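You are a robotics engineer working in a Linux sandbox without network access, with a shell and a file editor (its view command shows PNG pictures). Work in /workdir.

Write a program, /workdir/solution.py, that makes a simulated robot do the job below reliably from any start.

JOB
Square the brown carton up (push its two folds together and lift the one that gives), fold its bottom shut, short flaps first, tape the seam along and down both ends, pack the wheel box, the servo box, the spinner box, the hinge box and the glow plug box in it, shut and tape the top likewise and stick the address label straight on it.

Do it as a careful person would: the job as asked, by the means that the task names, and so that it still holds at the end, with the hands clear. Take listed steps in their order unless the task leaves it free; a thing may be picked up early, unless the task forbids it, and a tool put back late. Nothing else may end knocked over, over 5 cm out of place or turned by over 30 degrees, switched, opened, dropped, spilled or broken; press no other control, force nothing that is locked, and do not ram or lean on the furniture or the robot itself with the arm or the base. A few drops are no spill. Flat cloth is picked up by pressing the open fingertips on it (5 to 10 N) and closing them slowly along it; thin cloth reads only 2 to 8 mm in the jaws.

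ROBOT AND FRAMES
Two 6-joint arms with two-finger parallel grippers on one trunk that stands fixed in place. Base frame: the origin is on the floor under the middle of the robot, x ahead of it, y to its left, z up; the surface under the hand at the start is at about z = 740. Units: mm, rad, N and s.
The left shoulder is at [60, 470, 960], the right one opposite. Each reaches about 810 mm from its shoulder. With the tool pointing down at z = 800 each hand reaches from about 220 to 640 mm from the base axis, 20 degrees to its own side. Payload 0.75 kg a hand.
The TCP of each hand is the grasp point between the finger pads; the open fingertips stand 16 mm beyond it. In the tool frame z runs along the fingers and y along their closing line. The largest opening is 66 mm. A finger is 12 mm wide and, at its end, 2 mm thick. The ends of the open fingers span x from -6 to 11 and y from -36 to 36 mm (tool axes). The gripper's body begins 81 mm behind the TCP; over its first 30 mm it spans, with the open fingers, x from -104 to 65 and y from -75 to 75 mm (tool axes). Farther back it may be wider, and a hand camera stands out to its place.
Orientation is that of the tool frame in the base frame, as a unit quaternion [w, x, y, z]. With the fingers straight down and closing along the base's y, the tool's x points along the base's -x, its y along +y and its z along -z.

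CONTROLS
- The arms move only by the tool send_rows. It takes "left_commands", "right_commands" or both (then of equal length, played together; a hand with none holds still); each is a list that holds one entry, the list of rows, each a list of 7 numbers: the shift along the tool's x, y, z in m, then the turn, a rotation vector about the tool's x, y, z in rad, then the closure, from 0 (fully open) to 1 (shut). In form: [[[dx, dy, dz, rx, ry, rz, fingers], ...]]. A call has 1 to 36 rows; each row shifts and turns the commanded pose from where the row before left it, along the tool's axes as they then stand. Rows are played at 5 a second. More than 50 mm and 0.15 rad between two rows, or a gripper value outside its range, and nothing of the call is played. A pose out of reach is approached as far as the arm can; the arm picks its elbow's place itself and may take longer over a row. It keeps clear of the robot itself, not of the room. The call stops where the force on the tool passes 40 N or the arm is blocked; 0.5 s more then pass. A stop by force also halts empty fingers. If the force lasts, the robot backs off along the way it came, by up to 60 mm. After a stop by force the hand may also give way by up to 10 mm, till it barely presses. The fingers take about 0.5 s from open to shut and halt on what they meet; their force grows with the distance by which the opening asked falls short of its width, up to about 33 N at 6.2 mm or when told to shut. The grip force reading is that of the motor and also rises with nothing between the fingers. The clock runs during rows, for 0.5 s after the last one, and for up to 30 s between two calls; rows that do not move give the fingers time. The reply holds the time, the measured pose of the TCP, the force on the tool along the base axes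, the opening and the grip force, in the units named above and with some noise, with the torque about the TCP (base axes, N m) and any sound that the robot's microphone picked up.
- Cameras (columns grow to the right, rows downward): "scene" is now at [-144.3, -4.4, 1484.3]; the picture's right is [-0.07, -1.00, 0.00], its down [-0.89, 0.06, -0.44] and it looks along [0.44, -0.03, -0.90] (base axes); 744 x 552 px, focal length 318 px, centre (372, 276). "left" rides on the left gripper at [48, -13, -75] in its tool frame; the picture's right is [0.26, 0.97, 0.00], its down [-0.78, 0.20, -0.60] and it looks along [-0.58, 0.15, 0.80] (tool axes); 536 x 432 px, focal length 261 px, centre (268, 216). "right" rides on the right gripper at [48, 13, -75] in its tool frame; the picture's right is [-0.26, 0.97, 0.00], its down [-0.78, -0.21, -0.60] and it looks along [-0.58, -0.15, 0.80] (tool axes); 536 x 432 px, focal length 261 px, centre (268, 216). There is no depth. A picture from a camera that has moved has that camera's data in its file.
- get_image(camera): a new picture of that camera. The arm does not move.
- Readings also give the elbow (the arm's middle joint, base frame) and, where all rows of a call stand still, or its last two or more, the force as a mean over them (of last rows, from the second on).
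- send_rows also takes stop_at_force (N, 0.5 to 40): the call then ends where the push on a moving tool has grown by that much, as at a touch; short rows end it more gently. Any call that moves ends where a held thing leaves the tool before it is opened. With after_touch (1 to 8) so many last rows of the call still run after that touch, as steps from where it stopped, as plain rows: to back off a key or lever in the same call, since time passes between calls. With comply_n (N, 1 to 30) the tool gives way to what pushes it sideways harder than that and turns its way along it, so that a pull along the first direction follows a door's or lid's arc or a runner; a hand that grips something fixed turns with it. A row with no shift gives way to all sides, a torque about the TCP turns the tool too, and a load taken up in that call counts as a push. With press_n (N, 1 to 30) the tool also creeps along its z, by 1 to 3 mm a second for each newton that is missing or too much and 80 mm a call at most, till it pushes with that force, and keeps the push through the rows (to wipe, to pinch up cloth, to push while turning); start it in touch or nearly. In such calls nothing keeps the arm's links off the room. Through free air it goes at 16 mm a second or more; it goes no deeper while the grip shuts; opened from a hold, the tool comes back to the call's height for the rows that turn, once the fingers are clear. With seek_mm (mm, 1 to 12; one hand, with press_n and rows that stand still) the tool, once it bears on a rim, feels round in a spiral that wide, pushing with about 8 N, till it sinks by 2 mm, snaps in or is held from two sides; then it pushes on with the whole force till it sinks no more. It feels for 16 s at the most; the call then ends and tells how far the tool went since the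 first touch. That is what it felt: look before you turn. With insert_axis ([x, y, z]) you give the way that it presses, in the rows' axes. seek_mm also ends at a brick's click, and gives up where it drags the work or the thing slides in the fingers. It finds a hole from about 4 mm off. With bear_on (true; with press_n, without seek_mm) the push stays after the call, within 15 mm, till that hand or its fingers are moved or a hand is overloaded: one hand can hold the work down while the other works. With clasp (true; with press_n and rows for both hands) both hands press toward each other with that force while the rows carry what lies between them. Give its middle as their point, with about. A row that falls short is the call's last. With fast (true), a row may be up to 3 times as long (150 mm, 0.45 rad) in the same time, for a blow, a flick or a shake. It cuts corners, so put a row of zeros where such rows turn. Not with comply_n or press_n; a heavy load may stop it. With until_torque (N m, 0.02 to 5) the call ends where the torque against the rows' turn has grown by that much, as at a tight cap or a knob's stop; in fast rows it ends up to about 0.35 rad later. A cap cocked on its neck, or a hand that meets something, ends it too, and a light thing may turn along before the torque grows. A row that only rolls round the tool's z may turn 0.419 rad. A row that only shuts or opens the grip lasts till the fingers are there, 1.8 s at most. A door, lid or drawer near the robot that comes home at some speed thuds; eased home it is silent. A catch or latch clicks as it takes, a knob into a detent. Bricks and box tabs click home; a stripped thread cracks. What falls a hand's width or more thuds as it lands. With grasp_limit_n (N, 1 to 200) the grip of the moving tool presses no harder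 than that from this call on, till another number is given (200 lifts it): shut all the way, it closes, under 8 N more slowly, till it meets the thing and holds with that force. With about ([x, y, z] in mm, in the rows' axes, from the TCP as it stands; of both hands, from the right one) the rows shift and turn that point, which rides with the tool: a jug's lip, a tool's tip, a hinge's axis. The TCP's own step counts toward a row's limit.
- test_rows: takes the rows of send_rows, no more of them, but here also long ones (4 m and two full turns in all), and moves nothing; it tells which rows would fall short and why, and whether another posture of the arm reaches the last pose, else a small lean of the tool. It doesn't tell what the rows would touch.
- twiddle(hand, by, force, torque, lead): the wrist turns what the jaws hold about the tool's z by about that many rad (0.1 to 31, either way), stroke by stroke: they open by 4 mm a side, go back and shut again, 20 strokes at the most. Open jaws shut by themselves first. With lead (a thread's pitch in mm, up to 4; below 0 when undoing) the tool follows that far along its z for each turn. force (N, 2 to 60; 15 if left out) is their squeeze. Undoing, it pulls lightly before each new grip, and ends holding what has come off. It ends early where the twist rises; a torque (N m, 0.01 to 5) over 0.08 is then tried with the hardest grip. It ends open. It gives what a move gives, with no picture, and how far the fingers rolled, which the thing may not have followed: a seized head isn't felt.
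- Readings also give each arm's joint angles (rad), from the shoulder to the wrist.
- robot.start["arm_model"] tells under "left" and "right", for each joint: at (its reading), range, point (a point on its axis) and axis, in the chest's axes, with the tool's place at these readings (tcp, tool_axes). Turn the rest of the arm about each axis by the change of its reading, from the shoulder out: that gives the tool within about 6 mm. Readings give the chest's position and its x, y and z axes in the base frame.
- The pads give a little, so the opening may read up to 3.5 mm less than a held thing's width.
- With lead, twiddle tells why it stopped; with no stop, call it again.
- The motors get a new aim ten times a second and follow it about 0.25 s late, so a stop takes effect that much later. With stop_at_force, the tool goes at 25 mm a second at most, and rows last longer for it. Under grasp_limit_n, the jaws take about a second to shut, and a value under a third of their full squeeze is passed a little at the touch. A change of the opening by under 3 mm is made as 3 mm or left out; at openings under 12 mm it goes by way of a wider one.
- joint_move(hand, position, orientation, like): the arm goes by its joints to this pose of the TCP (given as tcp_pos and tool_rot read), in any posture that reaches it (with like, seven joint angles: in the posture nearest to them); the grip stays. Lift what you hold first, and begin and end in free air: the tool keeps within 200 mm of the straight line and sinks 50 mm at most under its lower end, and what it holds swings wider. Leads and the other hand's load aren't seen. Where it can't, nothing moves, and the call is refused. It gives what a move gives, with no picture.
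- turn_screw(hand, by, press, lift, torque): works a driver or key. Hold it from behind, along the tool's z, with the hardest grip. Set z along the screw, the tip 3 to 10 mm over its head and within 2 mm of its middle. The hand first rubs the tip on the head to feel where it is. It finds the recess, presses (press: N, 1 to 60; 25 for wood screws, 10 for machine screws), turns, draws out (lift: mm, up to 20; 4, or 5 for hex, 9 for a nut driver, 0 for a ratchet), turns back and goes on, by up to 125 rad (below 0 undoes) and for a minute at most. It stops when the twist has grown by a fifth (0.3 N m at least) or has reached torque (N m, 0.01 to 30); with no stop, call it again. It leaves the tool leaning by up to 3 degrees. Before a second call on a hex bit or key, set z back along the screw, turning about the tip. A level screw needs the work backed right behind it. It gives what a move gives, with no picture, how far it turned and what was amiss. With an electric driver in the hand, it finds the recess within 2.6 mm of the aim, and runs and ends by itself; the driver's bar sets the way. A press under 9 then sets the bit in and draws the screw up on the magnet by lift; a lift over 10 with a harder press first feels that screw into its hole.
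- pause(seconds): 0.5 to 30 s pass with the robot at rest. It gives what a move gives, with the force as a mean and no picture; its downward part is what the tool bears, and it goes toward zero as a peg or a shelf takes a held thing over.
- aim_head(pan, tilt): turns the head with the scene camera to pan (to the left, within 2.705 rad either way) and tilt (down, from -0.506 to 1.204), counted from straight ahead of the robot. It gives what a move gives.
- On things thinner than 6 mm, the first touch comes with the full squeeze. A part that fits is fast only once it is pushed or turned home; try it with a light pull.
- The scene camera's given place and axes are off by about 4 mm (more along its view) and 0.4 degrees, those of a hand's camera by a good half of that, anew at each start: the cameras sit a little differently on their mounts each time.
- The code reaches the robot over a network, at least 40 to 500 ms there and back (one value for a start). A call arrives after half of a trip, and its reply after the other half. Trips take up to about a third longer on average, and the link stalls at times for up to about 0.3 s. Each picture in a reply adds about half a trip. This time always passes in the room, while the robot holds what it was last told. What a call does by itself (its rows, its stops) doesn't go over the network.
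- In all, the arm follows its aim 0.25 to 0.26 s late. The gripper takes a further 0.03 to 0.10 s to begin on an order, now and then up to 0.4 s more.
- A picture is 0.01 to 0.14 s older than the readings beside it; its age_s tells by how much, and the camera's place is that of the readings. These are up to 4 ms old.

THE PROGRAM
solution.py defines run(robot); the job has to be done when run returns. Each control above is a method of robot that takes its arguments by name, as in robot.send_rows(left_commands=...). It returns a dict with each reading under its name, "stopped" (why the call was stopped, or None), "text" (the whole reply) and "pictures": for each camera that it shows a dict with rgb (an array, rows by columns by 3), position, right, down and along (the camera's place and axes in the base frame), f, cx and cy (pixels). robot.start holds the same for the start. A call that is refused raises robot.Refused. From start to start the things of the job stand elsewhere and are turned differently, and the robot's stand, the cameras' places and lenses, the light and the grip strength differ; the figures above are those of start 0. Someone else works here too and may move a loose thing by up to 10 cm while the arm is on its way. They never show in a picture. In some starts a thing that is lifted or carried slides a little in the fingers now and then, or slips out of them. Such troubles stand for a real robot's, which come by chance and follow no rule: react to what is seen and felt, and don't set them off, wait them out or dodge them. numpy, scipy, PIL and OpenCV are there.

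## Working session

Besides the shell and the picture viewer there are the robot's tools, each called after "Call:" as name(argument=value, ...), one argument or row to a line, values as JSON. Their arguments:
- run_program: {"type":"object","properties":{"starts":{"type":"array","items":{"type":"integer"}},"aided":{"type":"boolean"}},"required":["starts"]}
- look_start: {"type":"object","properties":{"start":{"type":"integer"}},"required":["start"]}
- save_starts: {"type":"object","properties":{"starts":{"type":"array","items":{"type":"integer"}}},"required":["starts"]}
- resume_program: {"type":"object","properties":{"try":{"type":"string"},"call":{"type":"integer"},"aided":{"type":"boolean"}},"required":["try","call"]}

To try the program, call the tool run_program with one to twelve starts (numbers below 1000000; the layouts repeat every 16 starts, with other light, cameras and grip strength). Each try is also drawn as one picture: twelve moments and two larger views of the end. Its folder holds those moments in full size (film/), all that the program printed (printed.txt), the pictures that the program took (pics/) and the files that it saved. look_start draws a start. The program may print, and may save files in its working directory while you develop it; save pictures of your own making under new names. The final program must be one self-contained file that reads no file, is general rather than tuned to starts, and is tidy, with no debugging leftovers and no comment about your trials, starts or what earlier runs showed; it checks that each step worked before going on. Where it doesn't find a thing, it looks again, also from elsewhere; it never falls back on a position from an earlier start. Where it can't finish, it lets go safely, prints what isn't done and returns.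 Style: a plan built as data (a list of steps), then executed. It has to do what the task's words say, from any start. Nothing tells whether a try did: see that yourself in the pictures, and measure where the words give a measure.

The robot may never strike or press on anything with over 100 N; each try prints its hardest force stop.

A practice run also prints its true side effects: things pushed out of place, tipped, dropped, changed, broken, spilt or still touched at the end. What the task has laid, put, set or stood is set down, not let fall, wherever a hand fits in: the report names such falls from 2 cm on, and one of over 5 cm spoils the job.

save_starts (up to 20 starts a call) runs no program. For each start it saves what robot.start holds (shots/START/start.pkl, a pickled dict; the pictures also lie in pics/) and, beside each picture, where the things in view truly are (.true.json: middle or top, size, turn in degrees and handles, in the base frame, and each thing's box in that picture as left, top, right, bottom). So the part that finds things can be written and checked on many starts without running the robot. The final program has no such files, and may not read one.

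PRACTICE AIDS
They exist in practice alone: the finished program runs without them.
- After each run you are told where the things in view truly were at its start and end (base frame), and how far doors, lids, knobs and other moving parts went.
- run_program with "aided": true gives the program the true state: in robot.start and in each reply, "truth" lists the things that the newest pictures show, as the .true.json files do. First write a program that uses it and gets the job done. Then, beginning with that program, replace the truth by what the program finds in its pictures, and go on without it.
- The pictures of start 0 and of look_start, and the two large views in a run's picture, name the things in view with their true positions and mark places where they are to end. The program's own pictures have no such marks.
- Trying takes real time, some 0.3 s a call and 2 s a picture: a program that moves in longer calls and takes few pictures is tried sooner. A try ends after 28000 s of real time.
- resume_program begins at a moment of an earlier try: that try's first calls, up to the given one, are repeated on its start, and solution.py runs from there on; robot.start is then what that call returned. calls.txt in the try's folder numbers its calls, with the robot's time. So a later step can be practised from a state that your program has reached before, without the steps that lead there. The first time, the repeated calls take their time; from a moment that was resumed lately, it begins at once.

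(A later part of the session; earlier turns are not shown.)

Call:
run_program(
  starts=[167,168,169,170,171,172,173,174,176,177,181,182],
  aided=false,
)

```text
start 167: the program ran to its end; ended at 740 s after 339 calls; force stops 0; side effects: none; picture: runs/126_start167/film.png
truly, at the start (base frame, mm): brown carton middle [420.0, 40.0, 742.0], turned -90.0 degrees; wheel box middle [530.0, 240.0, 753.0], turned 9.0 degrees; brown carton inside top [375.0, 40.0, 818.0], turned -90.0 degrees; servo box middle [312.0, 287.0, 755.0], turned -175.0 degrees; spinner box middle [565.0, 348.0, 760.0], turned -172.0 degrees; hinge box middle [464.0, 398.0, 750.0], turned -10.0 degrees; glow plug box middle [349.0, 394.0, 751.0], turned -131.0 degrees; address label middle [555.0, -325.0, 815.0], turned -90.0 degrees; brown carton back bottom flap middle [331.0, -110.0, 751.0], turned to 0.0 degrees (shut 90.0, open 0.0); brown carton back wall middle [420.0, -110.0, 751.0], turned to 178.0 degrees (shut 90.0, open 0.0); brown carton front bottom flap middle [331.0, 40.0, 742.0], turned to 0.0 degrees (shut 90.0, open 0.0); brown carton left bottom flap middle [335.0, 75.0, 748.0], turned to 0.0 degrees (shut 90.0, open 0.0); brown carton back top flap middle [509.0, -110.0, 751.0], turned to 0.0 degrees (shut 90.0, open 0.0); brown carton left wall middle [420.0, 75.0, 748.0], turned to 2.0 degrees (shut 90.0, open 0.0); carton leaflet middle [627.0, -15.0, 885.0], turned -90.0 degrees; brown carton front top flap middle [509.0, 40.0, 742.0], turned to 0.0 degrees (shut 90.0, open 0.0)
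truly, at the end (base frame, mm): brown carton middle [426.0, -30.0, 792.0], turned -36.0 degrees; address label middle [362.0, -120.0, 845.0], turned 55.0 degrees; blue tape gun middle [455.0, -472.0, 769.0], turned 4.0 degrees; brown carton back top flap middle [360.0, -124.0, 843.0], turned to 90.3 degrees (shut 90.0, open 0.0); brown carton right top flap middle [441.0, -136.0, 837.0], turned to 93.1 degrees (shut 90.0, open 0.0); brown carton back wall middle [338.0, -155.0, 792.0], turned to 91.0 degrees (shut 90.0, open 0.0); label feeder middle [581.0, -325.0, 777.0], turned -90.0 degrees; brown carton right wall middle [472.0, -158.0, 792.0], turned to 89.0 degrees (shut 90.0, open 0.0); brown carton front top flap middle [404.0, -60.0, 843.0], turned to 90.4 degrees (shut 90.0, open 0.0); brown carton left top flap middle [323.0, -48.0, 838.0], turned to 91.4 degrees (shut 90.0, open 0.0)
truly, parts that move: brown carton back bottom flap turns from 90 (shut) to 0 (open) degrees: 0 at the start, -5.1 to 90.5 on the way, 90.1 at the end; brown carton back wall turns from 90 (shut) to 0 (open) degrees: 178 at the start, 46.8 to 178 on the way, 91 at the end; brown carton front bottom flap turns from 90 (shut) to 0 (open) degrees: 0 at the start, -1.4 to 90.5 on the way, 90.1 at the end; brown carton left bottom flap turns from 90 (shut) to 0 (open) degrees: 0 at the start, 0 to 154.9 on the way, 90 at the end; brown carton back top flap turns from 90 (shut) to 0 (open) degrees: 0 at the start, -45.2 to 90.5 on the way, 90.3 at the end; brown carton left wall turns from 90 (shut) to 0 (open) degrees: 2 at the start, 2 to 133.2 on the way, 89 at the end; brown carton front top flap turns from 90 (shut) to 0 (open) degrees: 0 at the start, -44.5 to 90.4 on the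 way, 90.4 at the end; brown carton left top flap turns from 90 (shut) to 0 (open) degrees: 0 at the start, -0.4 to 149.2 on the way, 91.4 at the end

start 168: the program ran to its end; ended at 892 s after 358 calls; force stops 0; side effects: none; picture: runs/126_start168/film.png
truly, at the start (base frame, mm): brown carton middle [355.0, 26.0, 742.0], turned -74.0 degrees; wheel box middle [488.0, 238.0, 753.0], turned -33.0 degrees; brown carton inside top [312.0, 13.0, 818.0], turned -74.0 degrees; servo box middle [343.0, 236.0, 755.0], turned 139.0 degrees; spinner box middle [595.0, 265.0, 760.0], turned 92.0 degrees; hinge box middle [504.0, 377.0, 750.0], turned 44.0 degrees; glow plug box middle [312.0, 368.0, 751.0], turned 53.0 degrees; address label middle [477.0, -310.0, 815.0], turned -92.0 degrees; brown carton back bottom flap middle [311.0, -143.0, 751.0], turned to 0.0 degrees (shut 90.0, open 0.0); brown carton front bottom flap middle [269.0, 1.0, 742.0], turned to 0.0 degrees (shut 90.0, open 0.0); brown carton left bottom flap middle [263.0, 36.0, 748.0], turned to 0.0 degrees (shut 90.0, open 0.0); brown carton back wall middle [397.0, -118.0, 751.0], turned to 178.0 degrees (shut 90.0, open 0.0); brown carton left wall middle [345.0, 59.0, 748.0], turned to 2.0 degrees (shut 90.0, open 0.0); brown carton left top flap middle [426.0, 83.0, 748.0], turned to 0.0 degrees (shut 90.0, open 0.0); brown carton back top flap middle [482.0, -93.0, 751.0], turned to 0.0 degrees (shut 90.0, open 0.0); brown carton front top flap middle [440.0, 51.0, 742.0], turned to 0.0 degrees (shut 90.0, open 0.0)
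truly, at the end (base frame, mm): brown carton middle [427.0, -31.0, 792.0], turned -37.0 degrees; address label middle [362.0, -119.0, 845.0], turned 53.0 degrees; label feeder middle [503.0, -310.0, 777.0], turned -92.0 degrees; blue tape gun middle [503.0, -508.0, 769.0], turned 7.0 degrees; brown carton back top flap middle [361.0, -126.0, 843.0], turned to 90.2 degrees (shut 90.0, open 0.0); brown carton right top flap middle [440.0, -139.0, 837.0], turned to 93.3 degrees (shut 90.0, open 0.0); brown carton back wall middle [338.0, -156.0, 792.0], turned to 92.1 degrees (shut 90.0, open 0.0); brown carton right wall middle [471.0, -161.0, 792.0], turned to 87.9 degrees (shut 90.0, open 0.0); brown carton front top flap middle [403.0, -61.0, 843.0], turned to 90.3 degrees (shut 90.0, open 0.0); brown carton left top flap middle [324.0, -48.0, 839.0], turned to 90.5 degrees (shut 90.0, open 0.0)
truly, parts that move: brown carton back bottom flap turns from 90 (shut) to 0 (open) degrees: 0 at the start, -7.1 to 90.4 on the way, 90 at the end; brown carton front bottom flap turns from 90 (shut) to 0 (open) degrees: 0 at the start, 0 to 90.4 on the way, 90 at the end; brown carton left bottom flap turns from 90 (shut) to 0 (open) degrees: 0 at the start, 0 to 153.1 on the way, 89.9 at the end; brown carton back wall turns from 90 (shut) to 0 (open) degrees: 178 at the start, 47.2 to 178 on the way, 92.1 at the end; brown carton left wall turns from 90 (shut) to 0 (open) degrees: 2 at the start, 2 to 132.8 on the way, 87.9 at the end; brown carton left top flap turns from 90 (shut) to 0 (open) degrees: 0 at the start, -0.5 to 149.2 on the way, 90.5 at the end; brown carton back top flap turns from 90 (shut) to 0 (open) degrees: 0 at the start, -44.8 to 90.4 on the way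, 90.2 at the end; brown carton front top flap turns from 90 (shut) to 0 (open) degrees: 0 at the start, -43.5 to 90.4 on the way, 90.3 at the end

start 169: the program ran to its end; ended at 814 s after 353 calls; force stops 0; side effects: none; picture: runs/126_start169/film.png
truly, at the start (base frame, mm): brown carton middle [376.0, 44.0, 742.0], turned -91.0 degrees; wheel box middle [358.0, 232.0, 753.0], turned -45.0 degrees; brown carton inside top [331.0, 45.0, 818.0], turned -91.0 degrees; servo box middle [308.0, 387.0, 755.0], turned 1.0 degrees; spinner box middle [460.0, 314.0, 760.0], turned 55.0 degrees; hinge box middle [395.0, 455.0, 750.0], turned 179.0 degrees; glow plug box middle [613.0, 401.0, 751.0], turned 18.0 degrees; address label middle [553.0, -310.0, 815.0], turned -89.0 degrees; brown carton front bottom flap middle [287.0, 46.0, 742.0], turned to 0.0 degrees (shut 90.0, open 0.0); brown carton left bottom flap middle [292.0, 81.0, 748.0], turned to 0.0 degrees (shut 90.0, open 0.0); brown carton back bottom flap middle [284.0, -104.0, 751.0], turned to 0.0 degrees (shut 90.0, open 0.0); brown carton left wall middle [377.0, 79.0, 748.0], turned to 2.0 degrees (shut 90.0, open 0.0); brown carton back wall middle [373.0, -106.0, 751.0], turned to 178.0 degrees (shut 90.0, open 0.0); brown carton left top flap middle [461.0, 77.0, 748.0], turned to 0.0 degrees (shut 90.0, open 0.0); brown carton front top flap middle [465.0, 42.0, 742.0], turned to 0.0 degrees (shut 90.0, open 0.0); brown carton back top flap middle [461.0, -108.0, 751.0], turned to 0.0 degrees (shut 90.0, open 0.0)
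truly, at the end (base frame, mm): brown carton middle [431.0, -34.0, 792.0], turned -38.0 degrees; address label middle [363.0, -123.0, 845.0], turned 52.0 degrees; blue tape gun middle [477.0, -505.0, 769.0], turned 14.0 degrees; brown carton back top flap middle [364.0, -128.0, 843.0], turned to 90.3 degrees (shut 90.0, open 0.0); brown carton right top flap middle [443.0, -143.0, 836.0], turned to 94.4 degrees (shut 90.0, open 0.0); brown carton back wall middle [340.0, -158.0, 792.0], turned to 92.1 degrees (shut 90.0, open 0.0); label feeder middle [579.0, -310.0, 777.0], turned -89.0 degrees; brown carton right wall middle [473.0, -165.0, 792.0], turned to 87.9 degrees (shut 90.0, open 0.0); brown carton front top flap middle [407.0, -64.0, 843.0], turned to 90.3 degrees (shut 90.0, open 0.0); brown carton left top flap middle [328.0, -49.0, 839.0], turned to 90.0 degrees (shut 90.0, open 0.0)
truly, parts that move: brown carton front bottom flap turns from 90 (shut) to 0 (open) degrees: 0 at the start, -1.4 to 90.4 on the way, 90 at the end; brown carton left bottom flap turns from 90 (shut) to 0 (open) degrees: 0 at the start, 0 to 152.7 on the way, 89.9 at the end; brown carton back bottom flap turns from 90 (shut) to 0 (open) degrees: 0 at the start, -1.8 to 90.4 on the way, 90 at the end; brown carton left wall turns from 90 (shut) to 0 (open) degrees: 2 at the start, 2 to 134.2 on the way, 87.9 at the end; brown carton back wall turns from 90 (shut) to 0 (open) degrees: 178 at the start, 45.8 to 178 on the way, 92.1 at the end; brown carton left top flap turns from 90 (shut) to 0 (open) degrees: 0 at the start, -1.6 to 143.9 on the way, 90 at the end; brown carton front top flap turns from 90 (shut) to 0 (open) degrees: 0 at the start, -43.7 to 90.4 on the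 way, 90.3 at the end; brown carton back top flap turns from 90 (shut) to 0 (open) degrees: 0 at the start, -43.6 to 90.5 on the way, 90.3 at the end

start 170: the program ran to its end; ended at 888 s after 392 calls; force stops 0; side effects: none; picture: runs/126_start170/film.png
truly, at the start (base frame, mm): wheel box middle [396.0, 140.0, 753.0], turned 118.0 degrees; brown carton inside top [472.0, -41.0, 818.0], turned -87.0 degrees; servo box middle [444.0, 253.0, 755.0], turned -134.0 degrees; spinner box middle [536.0, 239.0, 760.0], turned 52.0 degrees; hinge box middle [637.0, 283.0, 750.0], turned 144.0 degrees; glow plug box middle [529.0, 126.0, 751.0], turned 36.0 degrees; address label middle [607.0, -408.0, 815.0], turned -101.0 degrees; brown carton left bottom flap middle [429.0, -8.0, 748.0], turned to 0.0 degrees (shut 90.0, open 0.0); brown carton front bottom flap middle [427.0, -44.0, 742.0], turned to 0.0 degrees (shut 90.0, open 0.0); brown carton back bottom flap middle [436.0, -193.0, 751.0], turned to 0.0 degrees (shut 90.0, open 0.0); brown carton left wall middle [514.0, -3.0, 748.0], turned to 2.0 degrees (shut 90.0, open 0.0); brown carton back wall middle [525.0, -188.0, 751.0], turned to 178.0 degrees (shut 90.0, open 0.0)
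truly, at the end (base frame, mm): brown carton middle [476.0, -26.0, 792.0], turned -37.0 degrees; address label middle [412.0, -116.0, 845.0], turned 54.0 degrees; brown carton back top flap middle [413.0, -122.0, 843.0], turned to 90.2 degrees (shut 90.0, open 0.0); brown carton back wall middle [390.0, -153.0, 792.0], turned to 92.4 degrees (shut 90.0, open 0.0); label feeder middle [633.0, -413.0, 777.0], turned -101.0 degrees; blue tape gun middle [567.0, -565.0, 769.0], turned -1.0 degrees; brown carton left top flap middle [375.0, -44.0, 839.0], turned to 90.6 degrees (shut 90.0, open 0.0)
truly, parts that move: brown carton left bottom flap turns from 90 (shut) to 0 (open) degrees: 0 at the start, 0 to 155.5 on the way, 89.9 at the end; brown carton front bottom flap turns from 90 (shut) to 0 (open) degrees: 0 at the start, -0.4 to 90.4 on the way, 90 at the end; brown carton back bottom flap turns from 90 (shut) to 0 (open) degrees: 0 at the start, -6.6 to 90.4 on the way, 90 at the end; brown carton left wall turns from 90 (shut) to 0 (open) degrees: 2 at the start, 2 to 135 on the way, 87.6 at the end; brown carton back wall turns from 90 (shut) to 0 (open) degrees: 178 at the start, 45 to 178 on the way, 92.4 at the end; brown carton left top flap turns from 90 (shut) to 0 (open) degrees: 0 at the start, -0.4 to 149.1 on the way, 90.6 at the end; brown carton front top flap turns from 90 (shut) to 0 (open) degrees: 0 at the start, -43.5 to 90.4 on the way, 90.3 at the end; brown carton back top flap turns from 90 (shut) to 0 (open) degrees: 0 at the start, -45.2 to 90.4 on the way, 90.2 at the end

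start 171: the program ran to its end; ended at 715 s after 372 calls; force stops 0; side effects: none; picture: runs/126_start171/film.png
truly, at the start (base frame, mm): brown carton middle [420.0, -10.0, 742.0], turned -90.0 degrees; wheel box middle [415.0, 152.0, 753.0], turned 17.0 degrees; brown carton inside top [375.0, -10.0, 818.0], turned -90.0 degrees; servo box middle [301.0, 141.0, 755.0], turned 99.0 degrees; spinner box middle [399.0, 339.0, 760.0], turned -35.0 degrees; hinge box middle [558.0, 328.0, 750.0], turned 60.0 degrees; glow plug box middle [283.0, 345.0, 751.0], turned -114.0 degrees; address label middle [555.0, -375.0, 815.0], turned -90.0 degrees; brown carton back bottom flap middle [331.0, -160.0, 751.0], turned to 0.0 degrees (shut 90.0, open 0.0); brown carton back wall middle [420.0, -160.0, 751.0], turned to 178.0 degrees (shut 90.0, open 0.0); brown carton front bottom flap middle [331.0, -10.0, 742.0], turned to 0.0 degrees (shut 90.0, open 0.0); brown carton left bottom flap middle [335.0, 25.0, 748.0], turned to 0.0 degrees (shut 90.0, open 0.0); brown carton left wall middle [420.0, 25.0, 748.0], turned to 2.0 degrees (shut 90.0, open 0.0); brown carton back top flap middle [509.0, -160.0, 751.0], turned to 0.0 degrees (shut 90.0, open 0.0); brown carton front top flap middle [509.0, -10.0, 742.0], turned to 0.0 degrees (shut 90.0, open 0.0); brown carton left top flap middle [505.0, 25.0, 748.0], turned to 0.0 degrees (shut 90.0, open 0.0)
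truly, at the end (base frame, mm): spinner box middle [389.0, -52.0, 764.0], turned 50.0 degrees; glow plug box middle [447.0, -89.0, 758.0], turned 52.0 degrees; address label middle [555.0, -375.0, 815.0], turned -90.0 degrees; blue tape gun middle [330.0, -541.0, 767.0], turned -1.0 degrees; brown carton back top flap middle [351.0, -122.0, 866.0], turned to 52.5 degrees (shut 90.0, open 0.0); brown carton right top flap middle [435.0, -128.0, 836.0], turned to 94.8 degrees (shut 90.0, open 0.0); brown carton back wall middle [333.0, -146.0, 792.0], turned to 92.4 degrees (shut 90.0, open 0.0); label feeder middle [581.0, -375.0, 777.0], turned -90.0 degrees; brown carton right wall middle [466.0, -150.0, 792.0], turned to 87.6 degrees (shut 90.0, open 0.0); brown carton front top flap middle [402.0, -44.0, 866.0], turned to 52.8 degrees (shut 90.0, open 0.0)
truly, parts that move: brown carton back bottom flap turns from 90 (shut) to 0 (open) degrees: 0 at the start, -5.9 to 90.4 on the way, 90.1 at the end; brown carton back wall turns from 90 (shut) to 0 (open) degrees: 178 at the start, 47.1 to 178 on the way, 92.4 at the end; brown carton front bottom flap turns from 90 (shut) to 0 (open) degrees: 0 at the start, -0.3 to 90.4 on the way, 90.1 at the end; brown carton left bottom flap turns from 90 (shut) to 0 (open) degrees: 0 at the start, 0 to 154.9 on the way, 89.9 at the end; brown carton left wall turns from 90 (shut) to 0 (open) degrees: 2 at the start, 2 to 132.9 on the way, 87.6 at the end; brown carton back top flap turns from 90 (shut) to 0 (open) degrees: 0 at the start, -44.7 to 90.5 on the way, 52.5 at the end; brown carton front top flap turns from 90 (shut) to 0 (open) degrees: 0 at the start, -44.2 to 90.4 on the way, 52.8 at the end; brown carton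 left top flap turns from 90 (shut) to 0 (open) degrees: 0 at the start, -0.3 to 149.3 on the way, 90.7 at the end

start 172: the program ran to its end; ended at 877 s after 375 calls; force stops 0; side effects: none; picture: runs/126_start172/film.png
truly, at the start (base frame, mm): brown carton middle [473.0, 3.0, 742.0], turned -93.0 degrees; wheel box middle [507.0, 196.0, 753.0], turned -73.0 degrees; brown carton inside top [428.0, 5.0, 818.0], turned -93.0 degrees; servo box middle [511.0, 380.0, 755.0], turned 103.0 degrees; spinner box middle [401.0, 241.0, 760.0], turned -103.0 degrees; hinge box middle [705.0, 275.0, 750.0], turned -126.0 degrees; glow plug box middle [503.0, 285.0, 751.0], turned -10.0 degrees; address label middle [671.0, -352.0, 815.0], turned -91.0 degrees; brown carton back bottom flap middle [375.0, -141.0, 751.0], turned to 0.0 degrees (shut 90.0, open 0.0); brown carton front bottom flap middle [384.0, 8.0, 742.0], turned to 0.0 degrees (shut 90.0, open 0.0); brown carton left bottom flap middle [390.0, 43.0, 748.0], turned to 0.0 degrees (shut 90.0, open 0.0); brown carton back wall middle [463.0, -147.0, 751.0], turned to 178.0 degrees (shut 90.0, open 0.0); brown carton left wall middle [475.0, 38.0, 748.0], turned to 2.0 degrees (shut 90.0, open 0.0); brown carton back top flap middle [552.0, -152.0, 751.0], turned to 0.0 degrees (shut 90.0, open 0.0); brown carton front top flap middle [561.0, -3.0, 742.0], turned to 0.0 degrees (shut 90.0, open 0.0); brown carton left top flap middle [559.0, 33.0, 748.0], turned to 0.0 degrees (shut 90.0, open 0.0)
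truly, at the end (base frame, mm): brown carton middle [481.0, -36.0, 792.0], turned -39.0 degrees; address label middle [413.0, -122.0, 845.0], turned 52.0 degrees; brown carton back top flap middle [412.0, -129.0, 843.0], turned to 90.2 degrees (shut 90.0, open 0.0); brown carton back wall middle [388.0, -159.0, 792.0], turned to 91.7 degrees (shut 90.0, open 0.0); blue tape gun middle [561.0, -520.0, 769.0], turned -1.0 degrees; brown carton left top flap middle [378.0, -51.0, 839.0], turned to 90.5 degrees (shut 90.0, open 0.0); brown carton front top flap middle [457.0, -66.0, 843.0], turned to 90.3 degrees (shut 90.0, open 0.0)
truly, parts that move: brown carton back bottom flap turns from 90 (shut) to 0 (open) degrees: 0 at the start, -6.3 to 90.4 on the way, 90 at the end; brown carton front bottom flap turns from 90 (shut) to 0 (open) degrees: 0 at the start, -1.4 to 90.4 on the way, 90.1 at the end; brown carton left bottom flap turns from 90 (shut) to 0 (open) degrees: 0 at the start, 0 to 154.6 on the way, 89.9 at the end; brown carton back wall turns from 90 (shut) to 0 (open) degrees: 178 at the start, 49 to 178 on the way, 91.7 at the end; brown carton left wall turns from 90 (shut) to 0 (open) degrees: 2 at the start, 2 to 131 on the way, 88.3 at the end; brown carton back top flap turns from 90 (shut) to 0 (open) degrees: 0 at the start, -44.2 to 90.4 on the way, 90.2 at the end; brown carton front top flap turns from 90 (shut) to 0 (open) degrees: 0 at the start, -45.6 to 90.4 on the way, 90.3 at the end; brown carton left top flap turns from 90 (shut) to 0 (open) degrees: 0 at the start, -5.8 to 149 on the way, 90.5 at the end

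start 173: the program ran to its end; ended at 812 s after 332 calls; force stops 0; side effects: none; picture: runs/126_start173/film.png
truly, at the start (base frame, mm): brown carton middle [420.0, -10.0, 742.0], turned -90.0 degrees; wheel box middle [444.0, 395.0, 753.0], turned 22.0 degrees; brown carton inside top [375.0, -10.0, 818.0], turned -90.0 degrees; servo box middle [499.0, 232.0, 755.0], turned 60.0 degrees; spinner box middle [543.0, 343.0, 760.0], turned -84.0 degrees; hinge box middle [404.0, 263.0, 750.0], turned -158.0 degrees; glow plug box middle [286.0, 374.0, 751.0], turned 120.0 degrees; address label middle [555.0, -375.0, 815.0], turned -90.0 degrees; brown carton front bottom flap middle [331.0, -10.0, 742.0], turned to 0.0 degrees (shut 90.0, open 0.0); brown carton left bottom flap middle [335.0, 25.0, 748.0], turned to 0.0 degrees (shut 90.0, open 0.0); brown carton back bottom flap middle [331.0, -160.0, 751.0], turned to 0.0 degrees (shut 90.0, open 0.0); brown carton left wall middle [420.0, 25.0, 748.0], turned to 2.0 degrees (shut 90.0, open 0.0); brown carton back wall middle [420.0, -160.0, 751.0], turned to 178.0 degrees (shut 90.0, open 0.0); carton leaflet middle [627.0, -65.0, 885.0], turned -90.0 degrees; brown carton left top flap middle [505.0, 25.0, 748.0], turned to 0.0 degrees (shut 90.0, open 0.0); brown carton front top flap middle [509.0, -10.0, 742.0], turned to 0.0 degrees (shut 90.0, open 0.0)
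truly, at the end (base frame, mm): brown carton middle [428.0, -26.0, 792.0], turned -38.0 degrees; address label middle [364.0, -113.0, 845.0], turned 52.0 degrees; blue tape gun middle [459.0, -517.0, 769.0], turned 6.0 degrees; brown carton back top flap middle [362.0, -121.0, 843.0], turned to 90.3 degrees (shut 90.0, open 0.0); brown carton right top flap middle [441.0, -135.0, 836.0], turned to 94.9 degrees (shut 90.0, open 0.0); brown carton back wall middle [338.0, -151.0, 792.0], turned to 92.0 degrees (shut 90.0, open 0.0); label feeder middle [581.0, -375.0, 777.0], turned -90.0 degrees; brown carton right wall middle [472.0, -157.0, 792.0], turned to 88.0 degrees (shut 90.0, open 0.0); brown carton front top flap middle [405.0, -57.0, 843.0], turned to 90.3 degrees (shut 90.0, open 0.0); brown carton left top flap middle [326.0, -42.0, 839.0], turned to 90.7 degrees (shut 90.0, open 0.0)
truly, parts that move: brown carton front bottom flap turns from 90 (shut) to 0 (open) degrees: 0 at the start, 0 to 90.4 on the way, 90.1 at the end; brown carton left bottom flap turns from 90 (shut) to 0 (open) degrees: 0 at the start, 0 to 155.6 on the way, 89.9 at the end; brown carton back bottom flap turns from 90 (shut) to 0 (open) degrees: 0 at the start, -3.6 to 90.4 on the way, 90.1 at the end; brown carton left wall turns from 90 (shut) to 0 (open) degrees: 2 at the start, 2 to 134.2 on the way, 88 at the end; brown carton back wall turns from 90 (shut) to 0 (open) degrees: 178 at the start, 45.8 to 178 on the way, 92 at the end; brown carton left top flap turns from 90 (shut) to 0 (open) degrees: 0 at the start, -0.5 to 149.2 on the way, 90.7 at the end; brown carton front top flap turns from 90 (shut) to 0 (open) degrees: 0 at the start, -44.2 to 90.4 on the way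, 90.3 at the end; brown carton back top flap turns from 90 (shut) to 0 (open) degrees: 0 at the start, -44.1 to 90.5 on the way, 90.3 at the end

start 174: the program ran to its end; ended at 862 s after 353 calls; force stops 0; side effects: none; picture: runs/126_start174/film.png
truly, at the start (base frame, mm): brown carton middle [450.0, 114.0, 742.0], turned -76.0 degrees; wheel box middle [656.0, 260.0, 753.0], turned -4.0 degrees; brown carton inside top [406.0, 103.0, 818.0], turned -76.0 degrees; servo box middle [417.0, 490.0, 755.0], turned -84.0 degrees; spinner box middle [635.0, 359.0, 760.0], turned -164.0 degrees; hinge box middle [527.0, 392.0, 750.0], turned 118.0 degrees; glow plug box middle [485.0, 292.0, 751.0], turned -8.0 degrees; address label middle [654.0, -303.0, 815.0], turned -93.0 degrees; brown carton back bottom flap middle [400.0, -54.0, 751.0], turned to 0.0 degrees (shut 90.0, open 0.0); brown carton left wall middle [441.0, 148.0, 748.0], turned to 2.0 degrees (shut 90.0, open 0.0); brown carton left bottom flap middle [359.0, 127.0, 748.0], turned to 0.0 degrees (shut 90.0, open 0.0); brown carton front bottom flap middle [363.0, 92.0, 742.0], turned to 0.0 degrees (shut 90.0, open 0.0); brown carton left top flap middle [523.0, 168.0, 748.0], turned to 0.0 degrees (shut 90.0, open 0.0); brown carton back wall middle [486.0, -32.0, 751.0], turned to 178.0 degrees (shut 90.0, open 0.0); brown carton front top flap middle [536.0, 135.0, 742.0], turned to 0.0 degrees (shut 90.0, open 0.0); brown carton back top flap middle [572.0, -10.0, 751.0], turned to 0.0 degrees (shut 90.0, open 0.0)
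truly, at the end (base frame, mm): brown carton middle [471.0, -27.0, 792.0], turned -37.0 degrees; address label middle [403.0, -112.0, 845.0], turned 54.0 degrees; brown carton back top flap middle [405.0, -122.0, 843.0], turned to 90.2 degrees (shut 90.0, open 0.0); brown carton back wall middle [383.0, -153.0, 792.0], turned to 92.1 degrees (shut 90.0, open 0.0); blue tape gun middle [563.0, -464.0, 769.0], turned 0.0 degrees; brown carton left top flap middle [368.0, -44.0, 839.0], turned to 90.6 degrees (shut 90.0, open 0.0); brown carton front top flap middle [448.0, -57.0, 843.0], turned to 90.3 degrees (shut 90.0, open 0.0)
truly, parts that move: brown carton back bottom flap turns from 90 (shut) to 0 (open) degrees: 0 at the start, -5.4 to 90.4 on the way, 90.1 at the end; brown carton left wall turns from 90 (shut) to 0 (open) degrees: 2 at the start, 2 to 135 on the way, 87.9 at the end; brown carton left bottom flap turns from 90 (shut) to 0 (open) degrees: 0 at the start, 0 to 154.6 on the way, 89.9 at the end; brown carton front bottom flap turns from 90 (shut) to 0 (open) degrees: 0 at the start, -0.1 to 90.4 on the way, 90 at the end; brown carton left top flap turns from 90 (shut) to 0 (open) degrees: 0 at the start, -4.3 to 149.1 on the way, 90.6 at the end; brown carton back wall turns from 90 (shut) to 0 (open) degrees: 178 at the start, 45 to 178 on the way, 92.1 at the end; brown carton front top flap turns from 90 (shut) to 0 (open) degrees: 0 at the start, -44.3 to 90.4 on the way, 90.3 at the end; brown carton back top flap turns from 90 (shut) to 0 (open) degrees: 0 at the start, -44.6 to 90.5 on the way, 90.2 at the end

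start 176: the program ran to its end; ended at 845 s after 384 calls; force stops 0; side effects: none; picture: runs/126_start176/film.png
truly, at the start (base frame, mm): brown carton middle [302.0, -146.0, 742.0], turned -88.0 degrees; wheel box middle [402.0, 163.0, 753.0], turned -169.0 degrees; brown carton inside top [258.0, -148.0, 818.0], turned -88.0 degrees; servo box middle [503.0, 120.0, 755.0], turned 91.0 degrees; spinner box middle [289.0, 248.0, 760.0], turned 21.0 degrees; hinge box middle [450.0, 313.0, 750.0], turned 109.0 degrees; glow plug box middle [306.0, 113.0, 751.0], turned -99.0 degrees; address label middle [481.0, -459.0, 815.0], turned -98.0 degrees; carton leaflet middle [577.0, -165.0, 885.0], turned -90.0 degrees; brown carton back top flap middle [396.0, -293.0, 751.0], turned to 0.0 degrees (shut 90.0, open 0.0); brown carton back wall middle [307.0, -296.0, 751.0], turned to 178.0 degrees (shut 90.0, open 0.0); brown carton front top flap middle [391.0, -143.0, 742.0], turned to 0.0 degrees (shut 90.0, open 0.0); brown carton left top flap middle [386.0, -108.0, 748.0], turned to 0.0 degrees (shut 90.0, open 0.0); brown carton left wall middle [301.0, -111.0, 748.0], turned to 2.0 degrees (shut 90.0, open 0.0); brown carton back bottom flap middle [218.0, -299.0, 751.0], turned to 0.0 degrees (shut 90.0, open 0.0); brown carton front bottom flap middle [214.0, -149.0, 742.0], turned to 0.0 degrees (shut 90.0, open 0.0)
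truly, at the end (base frame, mm): glow plug box middle [408.0, -101.0, 758.0], turned 49.0 degrees; address label middle [321.0, -115.0, 845.0], turned 51.0 degrees; brown carton left wall middle [256.0, -18.0, 792.0], turned to 87.9 degrees (shut 90.0, open 0.0); brown carton left top flap middle [286.0, -41.0, 839.0], turned to 90.5 degrees (shut 90.0, open 0.0); brown carton front top flap middle [365.0, -58.0, 843.0], turned to 90.3 degrees (shut 90.0, open 0.0); brown carton back top flap middle [320.0, -121.0, 843.0], turned to 90.3 degrees (shut 90.0, open 0.0); brown carton back wall middle [295.0, -150.0, 792.0], turned to 92.1 degrees (shut 90.0, open 0.0); brown carton right top flap middle [398.0, -137.0, 837.0], turned to 93.1 degrees (shut 90.0, open 0.0); brown carton right wall middle [428.0, -161.0, 792.0], turned to 87.9 degrees (shut 90.0, open 0.0); label feeder middle [507.0, -462.0, 777.0], turned -98.0 degrees; blue tape gun middle [407.0, -643.0, 769.0], turned 13.0 degrees; carton leaflet middle [580.0, -165.0, 885.0], turned -89.0 degrees
truly, parts that move: brown carton back top flap turns from 90 (shut) to 0 (open) degrees: 0 at the start, -44.1 to 90.4 on the way, 90.3 at the end; brown carton back wall turns from 90 (shut) to 0 (open) degrees: 178 at the start, 45 to 178 on the way, 92.1 at the end; brown carton front top flap turns from 90 (shut) to 0 (open) degrees: 0 at the start, -44.2 to 90.4 on the way, 90.3 at the end; brown carton left top flap turns from 90 (shut) to 0 (open) degrees: 0 at the start, -1 to 149.1 on the way, 90.5 at the end; brown carton left wall turns from 90 (shut) to 0 (open) degrees: 2 at the start, 2 to 135.1 on the way, 87.9 at the end; brown carton back bottom flap turns from 90 (shut) to 0 (open) degrees: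 0 at the start, -1.2 to 90.4 on the way, 90.1 at the end; brown carton front bottom flap turns from 90 (shut) to 0 (open) degrees: 0 at the start, 0 to 90.4 on the way, 90.1 at the end; brown carton left bottom flap turns from 90 (shut) to 0 (open) degrees: 0 at the start, 0 to 155.6 on the way, 89.9 at the end

start 177: the program ran to its end; ended at 745 s after 342 calls; force stops 0; side effects: none; picture: runs/126_start177/film.png
truly, at the start (base frame, mm): brown carton middle [390.0, -51.0, 742.0], turned -84.0 degrees; wheel box middle [320.0, 283.0, 753.0], turned -15.0 degrees; brown carton inside top [345.0, -56.0, 818.0], turned -84.0 degrees; servo box middle [311.0, 160.0, 755.0], turned -8.0 degrees; spinner box middle [396.0, 377.0, 760.0], turned -131.0 degrees; hinge box middle [572.0, 258.0, 750.0], turned -97.0 degrees; glow plug box middle [588.0, 356.0, 751.0], turned 1.0 degrees; address label middle [580.0, -358.0, 815.0], turned -95.0 degrees; brown carton left bottom flap middle [301.0, -25.0, 748.0], turned to 0.0 degrees (shut 90.0, open 0.0); brown carton front bottom flap middle [301.0, -61.0, 742.0], turned to 0.0 degrees (shut 90.0, open 0.0); brown carton left wall middle [386.0, -16.0, 748.0], turned to 2.0 degrees (shut 90.0, open 0.0); brown carton left top flap middle [470.0, -7.0, 748.0], turned to 0.0 degrees (shut 90.0, open 0.0); brown carton back bottom flap middle [318.0, -210.0, 751.0], turned to 0.0 degrees (shut 90.0, open 0.0); brown carton back wall middle [406.0, -200.0, 751.0], turned to 178.0 degrees (shut 90.0, open 0.0); brown carton front top flap middle [478.0, -41.0, 742.0], turned to 0.0 degrees (shut 90.0, open 0.0); carton leaflet middle [627.0, -65.0, 885.0], turned -90.0 degrees
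truly, at the end (base frame, mm): brown carton middle [422.0, -34.0, 792.0], turned -39.0 degrees; address label middle [356.0, -123.0, 845.0], turned 52.0 degrees; blue tape gun middle [470.0, -548.0, 769.0], turned 10.0 degrees; brown carton back top flap middle [353.0, -127.0, 843.0], turned to 90.2 degrees (shut 90.0, open 0.0); brown carton right top flap middle [433.0, -143.0, 837.0], turned to 93.1 degrees (shut 90.0, open 0.0); brown carton back wall middle [329.0, -157.0, 792.0], turned to 91.7 degrees (shut 90.0, open 0.0); brown carton right wall middle [463.0, -166.0, 792.0], turned to 88.3 degrees (shut 90.0, open 0.0); label feeder middle [605.0, -360.0, 777.0], turned -95.0 degrees; brown carton front top flap middle [398.0, -64.0, 843.0], turned to 90.3 degrees (shut 90.0, open 0.0); brown carton left top flap middle [319.0, -49.0, 839.0], turned to 90.6 degrees (shut 90.0, open 0.0)
truly, parts that move: brown carton left bottom flap turns from 90 (shut) to 0 (open) degrees: 0 at the start, 0 to 154.4 on the way, 89.9 at the end; brown carton front bottom flap turns from 90 (shut) to 0 (open) degrees: 0 at the start, -1.4 to 90.4 on the way, 90.1 at the end; brown carton left wall turns from 90 (shut) to 0 (open) degrees: 2 at the start, 2 to 133.5 on the way, 88.3 at the end; brown carton left top flap turns from 90 (shut) to 0 (open) degrees: 0 at the start, -0.8 to 149.1 on the way, 90.6 at the end; brown carton back bottom flap turns from 90 (shut) to 0 (open) degrees: 0 at the start, -3.5 to 90.4 on the way, 90.1 at the end; brown carton back wall turns from 90 (shut) to 0 (open) degrees: 178 at the start, 46.5 to 178 on the way, 91.7 at the end; brown carton front top flap turns from 90 (shut) to 0 (open) degrees: 0 at the start, -43.7 to 90.4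 on the way, 90.3 at the end; brown carton back top flap turns from 90 (shut) to 0 (open) degrees: 0 at the start, -44.5 to 90.5 on the way, 90.2 at the end

start 181: the program ran to its end; ended at 764 s after 347 calls; force stops 0; side effects: none; picture: runs/126_start181/film.png
truly, at the start (base frame, mm): brown carton middle [363.0, -101.0, 742.0], turned -84.0 degrees; wheel box middle [461.0, 102.0, 753.0], turned -90.0 degrees; brown carton inside top [318.0, -105.0, 818.0], turned -84.0 degrees; servo box middle [334.0, 187.0, 755.0], turned 63.0 degrees; spinner box middle [586.0, 213.0, 760.0], turned 110.0 degrees; hinge box middle [451.0, 233.0, 750.0], turned 142.0 degrees; glow plug box middle [338.0, 284.0, 751.0], turned 50.0 degrees; address label middle [497.0, -424.0, 815.0], turned -90.0 degrees; brown carton back wall middle [378.0, -250.0, 751.0], turned to 178.0 degrees (shut 90.0, open 0.0); brown carton back top flap middle [467.0, -240.0, 751.0], turned to 0.0 degrees (shut 90.0, open 0.0); brown carton left wall middle [359.0, -66.0, 748.0], turned to 2.0 degrees (shut 90.0, open 0.0); brown carton back bottom flap middle [290.0, -259.0, 751.0], turned to 0.0 degrees (shut 90.0, open 0.0); brown carton front top flap middle [451.0, -91.0, 742.0], turned to 0.0 degrees (shut 90.0, open 0.0); brown carton front bottom flap middle [274.0, -110.0, 742.0], turned to 0.0 degrees (shut 90.0, open 0.0); brown carton left top flap middle [444.0, -57.0, 748.0], turned to 0.0 degrees (shut 90.0, open 0.0); brown carton left bottom flap middle [275.0, -75.0, 748.0], turned to 0.0 degrees (shut 90.0, open 0.0)
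truly, at the end (base frame, mm): brown carton middle [431.0, -27.0, 792.0], turned -41.0 degrees; address label middle [361.0, -112.0, 845.0], turned 50.0 degrees; label feeder middle [523.0, -424.0, 777.0], turned -90.0 degrees; brown carton back top flap middle [360.0, -118.0, 843.0], turned to 90.2 degrees (shut 90.0, open 0.0); brown carton right top flap middle [438.0, -136.0, 837.0], turned to 93.1 degrees (shut 90.0, open 0.0); blue tape gun middle [445.0, -618.0, 769.0], turned 8.0 degrees; brown carton back wall middle [335.0, -147.0, 792.0], turned to 92.3 degrees (shut 90.0, open 0.0); brown carton right wall middle [468.0, -160.0, 792.0], turned to 87.7 degrees (shut 90.0, open 0.0); brown carton front top flap middle [406.0, -55.0, 843.0], turned to 90.3 degrees (shut 90.0, open 0.0)
truly, parts that move: brown carton back wall turns from 90 (shut) to 0 (open) degrees: 178 at the start, 45 to 178 on the way, 92.3 at the end; brown carton back top flap turns from 90 (shut) to 0 (open) degrees: 0 at the start, -42.4 to 90.4 on the way, 90.2 at the end; brown carton left wall turns from 90 (shut) to 0 (open) degrees: 2 at the start, 2 to 135 on the way, 87.7 at the end; brown carton back bottom flap turns from 90 (shut) to 0 (open) degrees: 0 at the start, -5.7 to 90.4 on the way, 90 at the end; brown carton front top flap turns from 90 (shut) to 0 (open) degrees: 0 at the start, -44 to 90.3 on the way, 90.3 at the end; brown carton front bottom flap turns from 90 (shut) to 0 (open) degrees: 0 at the start, -1.4 to 90.4 on the way, 90 at the end; brown carton left top flap turns from 90 (shut) to 0 (open) degrees: 0 at the start, -1.3 to 149.1 on the way, 90.5 at the end; brown carton left bottom flap turns from 90 (shut) to 0 (open) degrees: 0 at the start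, 0 to 152 on the way, 89.9 at the end

start 182: the program ran to its end; ended at 830 s after 389 calls; force stops 0; side effects: none; picture: runs/126_start182/film.png
truly, at the start (base frame, mm): brown carton middle [406.0, -128.0, 742.0], turned -71.0 degrees; wheel box middle [417.0, 308.0, 753.0], turned -128.0 degrees; brown carton inside top [364.0, -142.0, 818.0], turned -71.0 degrees; servo box middle [466.0, 155.0, 755.0], turned -146.0 degrees; spinner box middle [543.0, 48.0, 760.0], turned -139.0 degrees; hinge box middle [659.0, 113.0, 750.0], turned 92.0 degrees; glow plug box middle [432.0, 55.0, 751.0], turned 72.0 degrees; address label middle [646.0, -467.0, 815.0], turned -93.0 degrees; brown carton back bottom flap middle [372.0, -298.0, 751.0], turned to 0.0 degrees (shut 90.0, open 0.0); brown carton front bottom flap middle [322.0, -157.0, 742.0], turned to 0.0 degrees (shut 90.0, open 0.0); brown carton left bottom flap middle [314.0, -123.0, 748.0], turned to 0.0 degrees (shut 90.0, open 0.0); brown carton back wall middle [456.0, -269.0, 751.0], turned to 178.0 degrees (shut 90.0, open 0.0); brown carton left wall middle [394.0, -95.0, 748.0], turned to 2.0 degrees (shut 90.0, open 0.0); brown carton left top flap middle [475.0, -66.0, 748.0], turned to 0.0 degrees (shut 90.0, open 0.0); brown carton back top flap middle [539.0, -240.0, 751.0], turned to 0.0 degrees (shut 90.0, open 0.0); brown carton front top flap middle [490.0, -98.0, 742.0], turned to 0.0 degrees (shut 90.0, open 0.0)
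truly, at the end (base frame, mm): brown carton middle [429.0, -22.0, 792.0], turned -38.0 degrees; address label middle [364.0, -111.0, 845.0], turned 52.0 degrees; brown carton back top flap middle [363.0, -117.0, 843.0], turned to 90.2 degrees (shut 90.0, open 0.0); brown carton right top flap middle [441.0, -131.0, 836.0], turned to 94.5 degrees (shut 90.0, open 0.0); brown carton back wall middle [339.0, -147.0, 792.0], turned to 92.5 degrees (shut 90.0, open 0.0); brown carton right wall middle [472.0, -154.0, 792.0], turned to 87.5 degrees (shut 90.0, open 0.0); brown carton front top flap middle [405.0, -52.0, 843.0], turned to 90.3 degrees (shut 90.0, open 0.0)
truly, parts that move: brown carton back bottom flap turns from 90 (shut) to 0 (open) degrees: 0 at the start, -2.8 to 90.4 on the way, 90.1 at the end; brown carton front bottom flap turns from 90 (shut) to 0 (open) degrees: 0 at the start, -0.5 to 90.4 on the way, 90 at the end; brown carton left bottom flap turns from 90 (shut) to 0 (open) degrees: 0 at the start, 0 to 155.2 on the way, 89.9 at the end; brown carton back wall turns from 90 (shut) to 0 (open) degrees: 178 at the start, 45 to 178 on the way, 92.5 at the end; brown carton left wall turns from 90 (shut) to 0 (open) degrees: 2 at the start, 2 to 135 on the way, 87.5 at the end; brown carton left top flap turns from 90 (shut) to 0 (open) degrees: 0 at the start, -0.1 to 147.4 on the way, 90 at the end; brown carton back top flap turns from 90 (shut) to 0 (open) degrees: 0 at the start, -44.2 to 90.4 on the way, 90.2 at the end; brown carton front top flap turns from 90 (shut) to 0 (open) degrees: 0 at the start, -43 to 90.4 on the way, 90.3 at the end
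```

```bash
cd /workdir; W=170 V='   tape\| tape \[\| gun (\| held\| on ' tools/over 126; cat runs/126_start171/printed.txt; tools/sq3 126
```

```text
## 126_start167
 [14 pack the servo] CHECK FAILED pack the servo box
 [27 take the hands]END 333 725s
## 126_start168
 [27 take the hands]END 352 875s
## 126_start169
 [27 take the hands]END 347 798s
## 126_start170
 [27 take the hands]END 386 871s
## 126_start171
 [9 put the tape] TROUBLE the tape gun is not to be seen
 [9 put the tape] TROUBLE the tape gun is not to be seen
 [9 put the tape] TROUBLE the tape gun is not to be seen
 [9 put the tape] TROUBLE the tape gun is not to be seen
 [9 put the tape] TROUBLE the tape gun is not to be seen
 [9 put the tape] TROUBLE the tape gun is not to be seen
 [9 put the tape] TROUBLE the tape gun is not to be seen
 [9 put the tape]GAVE UP put the tape gun back after the bottom the tape gun is not to be seen
 [21 take the tape] TROUBLE the tape gun is not to be seen
 [21 take the tape] CHECK FAILED take the tape gun for the top
 [21 take the tape] TROUBLE the tape gun is not to be seen
 [21 take the tape] CHECK FAILED take the tape gun for the top
 [21 take the tape] TROUBLE the tape gun is not to be seen
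 [21 take the tape] CHECK FAILED take the tape gun for the top
 [21 take the tape] TROUBLE the tape gun is not to be seen
 [21 take the tape] CHECK FAILED take the tape gun for the top
 [21 take the tape]GAVE UP take the tape gun for the top the tape gun is not to be seen
## 126_start172
 [27 take the hands]END 369 860s
## 126_start173
 [27 take the hands]END 326 796s
## 126_start174
 [27 take the hands]END 347 845s
## 126_start176
 [2 make room for] CHECK FAILED make room for the carton
 [27 take the hands]END 380 833s
 [27 take the hands] TROUBLE a move was cut short: left hand out of reach, approached as far as the arm can
## 126_start177
 [27 take the hands]END 336 730s
## 126_start181
 [27 take the hands]END 341 749s
## 126_start182
 [27 take the hands]END 383 815s
126/167  1,0,-18     399 L   0   1  -5 F   1   2  -4  R   0  -2  -1 F   0  -1   2  85
126/168  1,0,-18     349 L   2   0  -2 F   1   1  -4  R   2  -2  -1 F   1   0   3  83
126/169  1,0,0       369 L   0   2  -4 F   1   3  -5  R   0  -1  -1 F   1   0   0  88
126/170  -1,0,-34    486 L  -2   3  -9 F  -8   7   0  R   2  -3   0 F   1  -1   3  87
126/171  1,0,-18     401 L   0   2  -4 F   0   2  -3  R   2  -2   0 F   0   0   2  82
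126/172  -1,0,0      469 L   4   2  -5 F  -8   8   0  R   0  -2  -1 F   0   0   2  84
126/173  1,0,-18     397 L   2   2  -6 F   1   1  -5  R   2   0  -1 F   0  -1   2  88
126/174  1,0,0       460 L   1   3  -3 F  -1   2  -3  R   2  -4  -2 F   1  -2   2  88
126/176  -1,0,0      301 L   9   8  -9 F   0  18  -4  R   4  -5  -1 F   0 -16  10  93
126/177  1,0,0       388 L   0   1  -5 F  -1   3  -3  R   0  -4  -1 F   1   0   1  87
126/181  1,-15,-34   319 L   5   9 -10 F  -1  14   0  R   6  -6  -2 F   0 -10   6  93
126/182  1,-15,-18   361 L   6  10 -11 F  -9  23   2  R   9 -17  -4 F   6 -17   1  93
```

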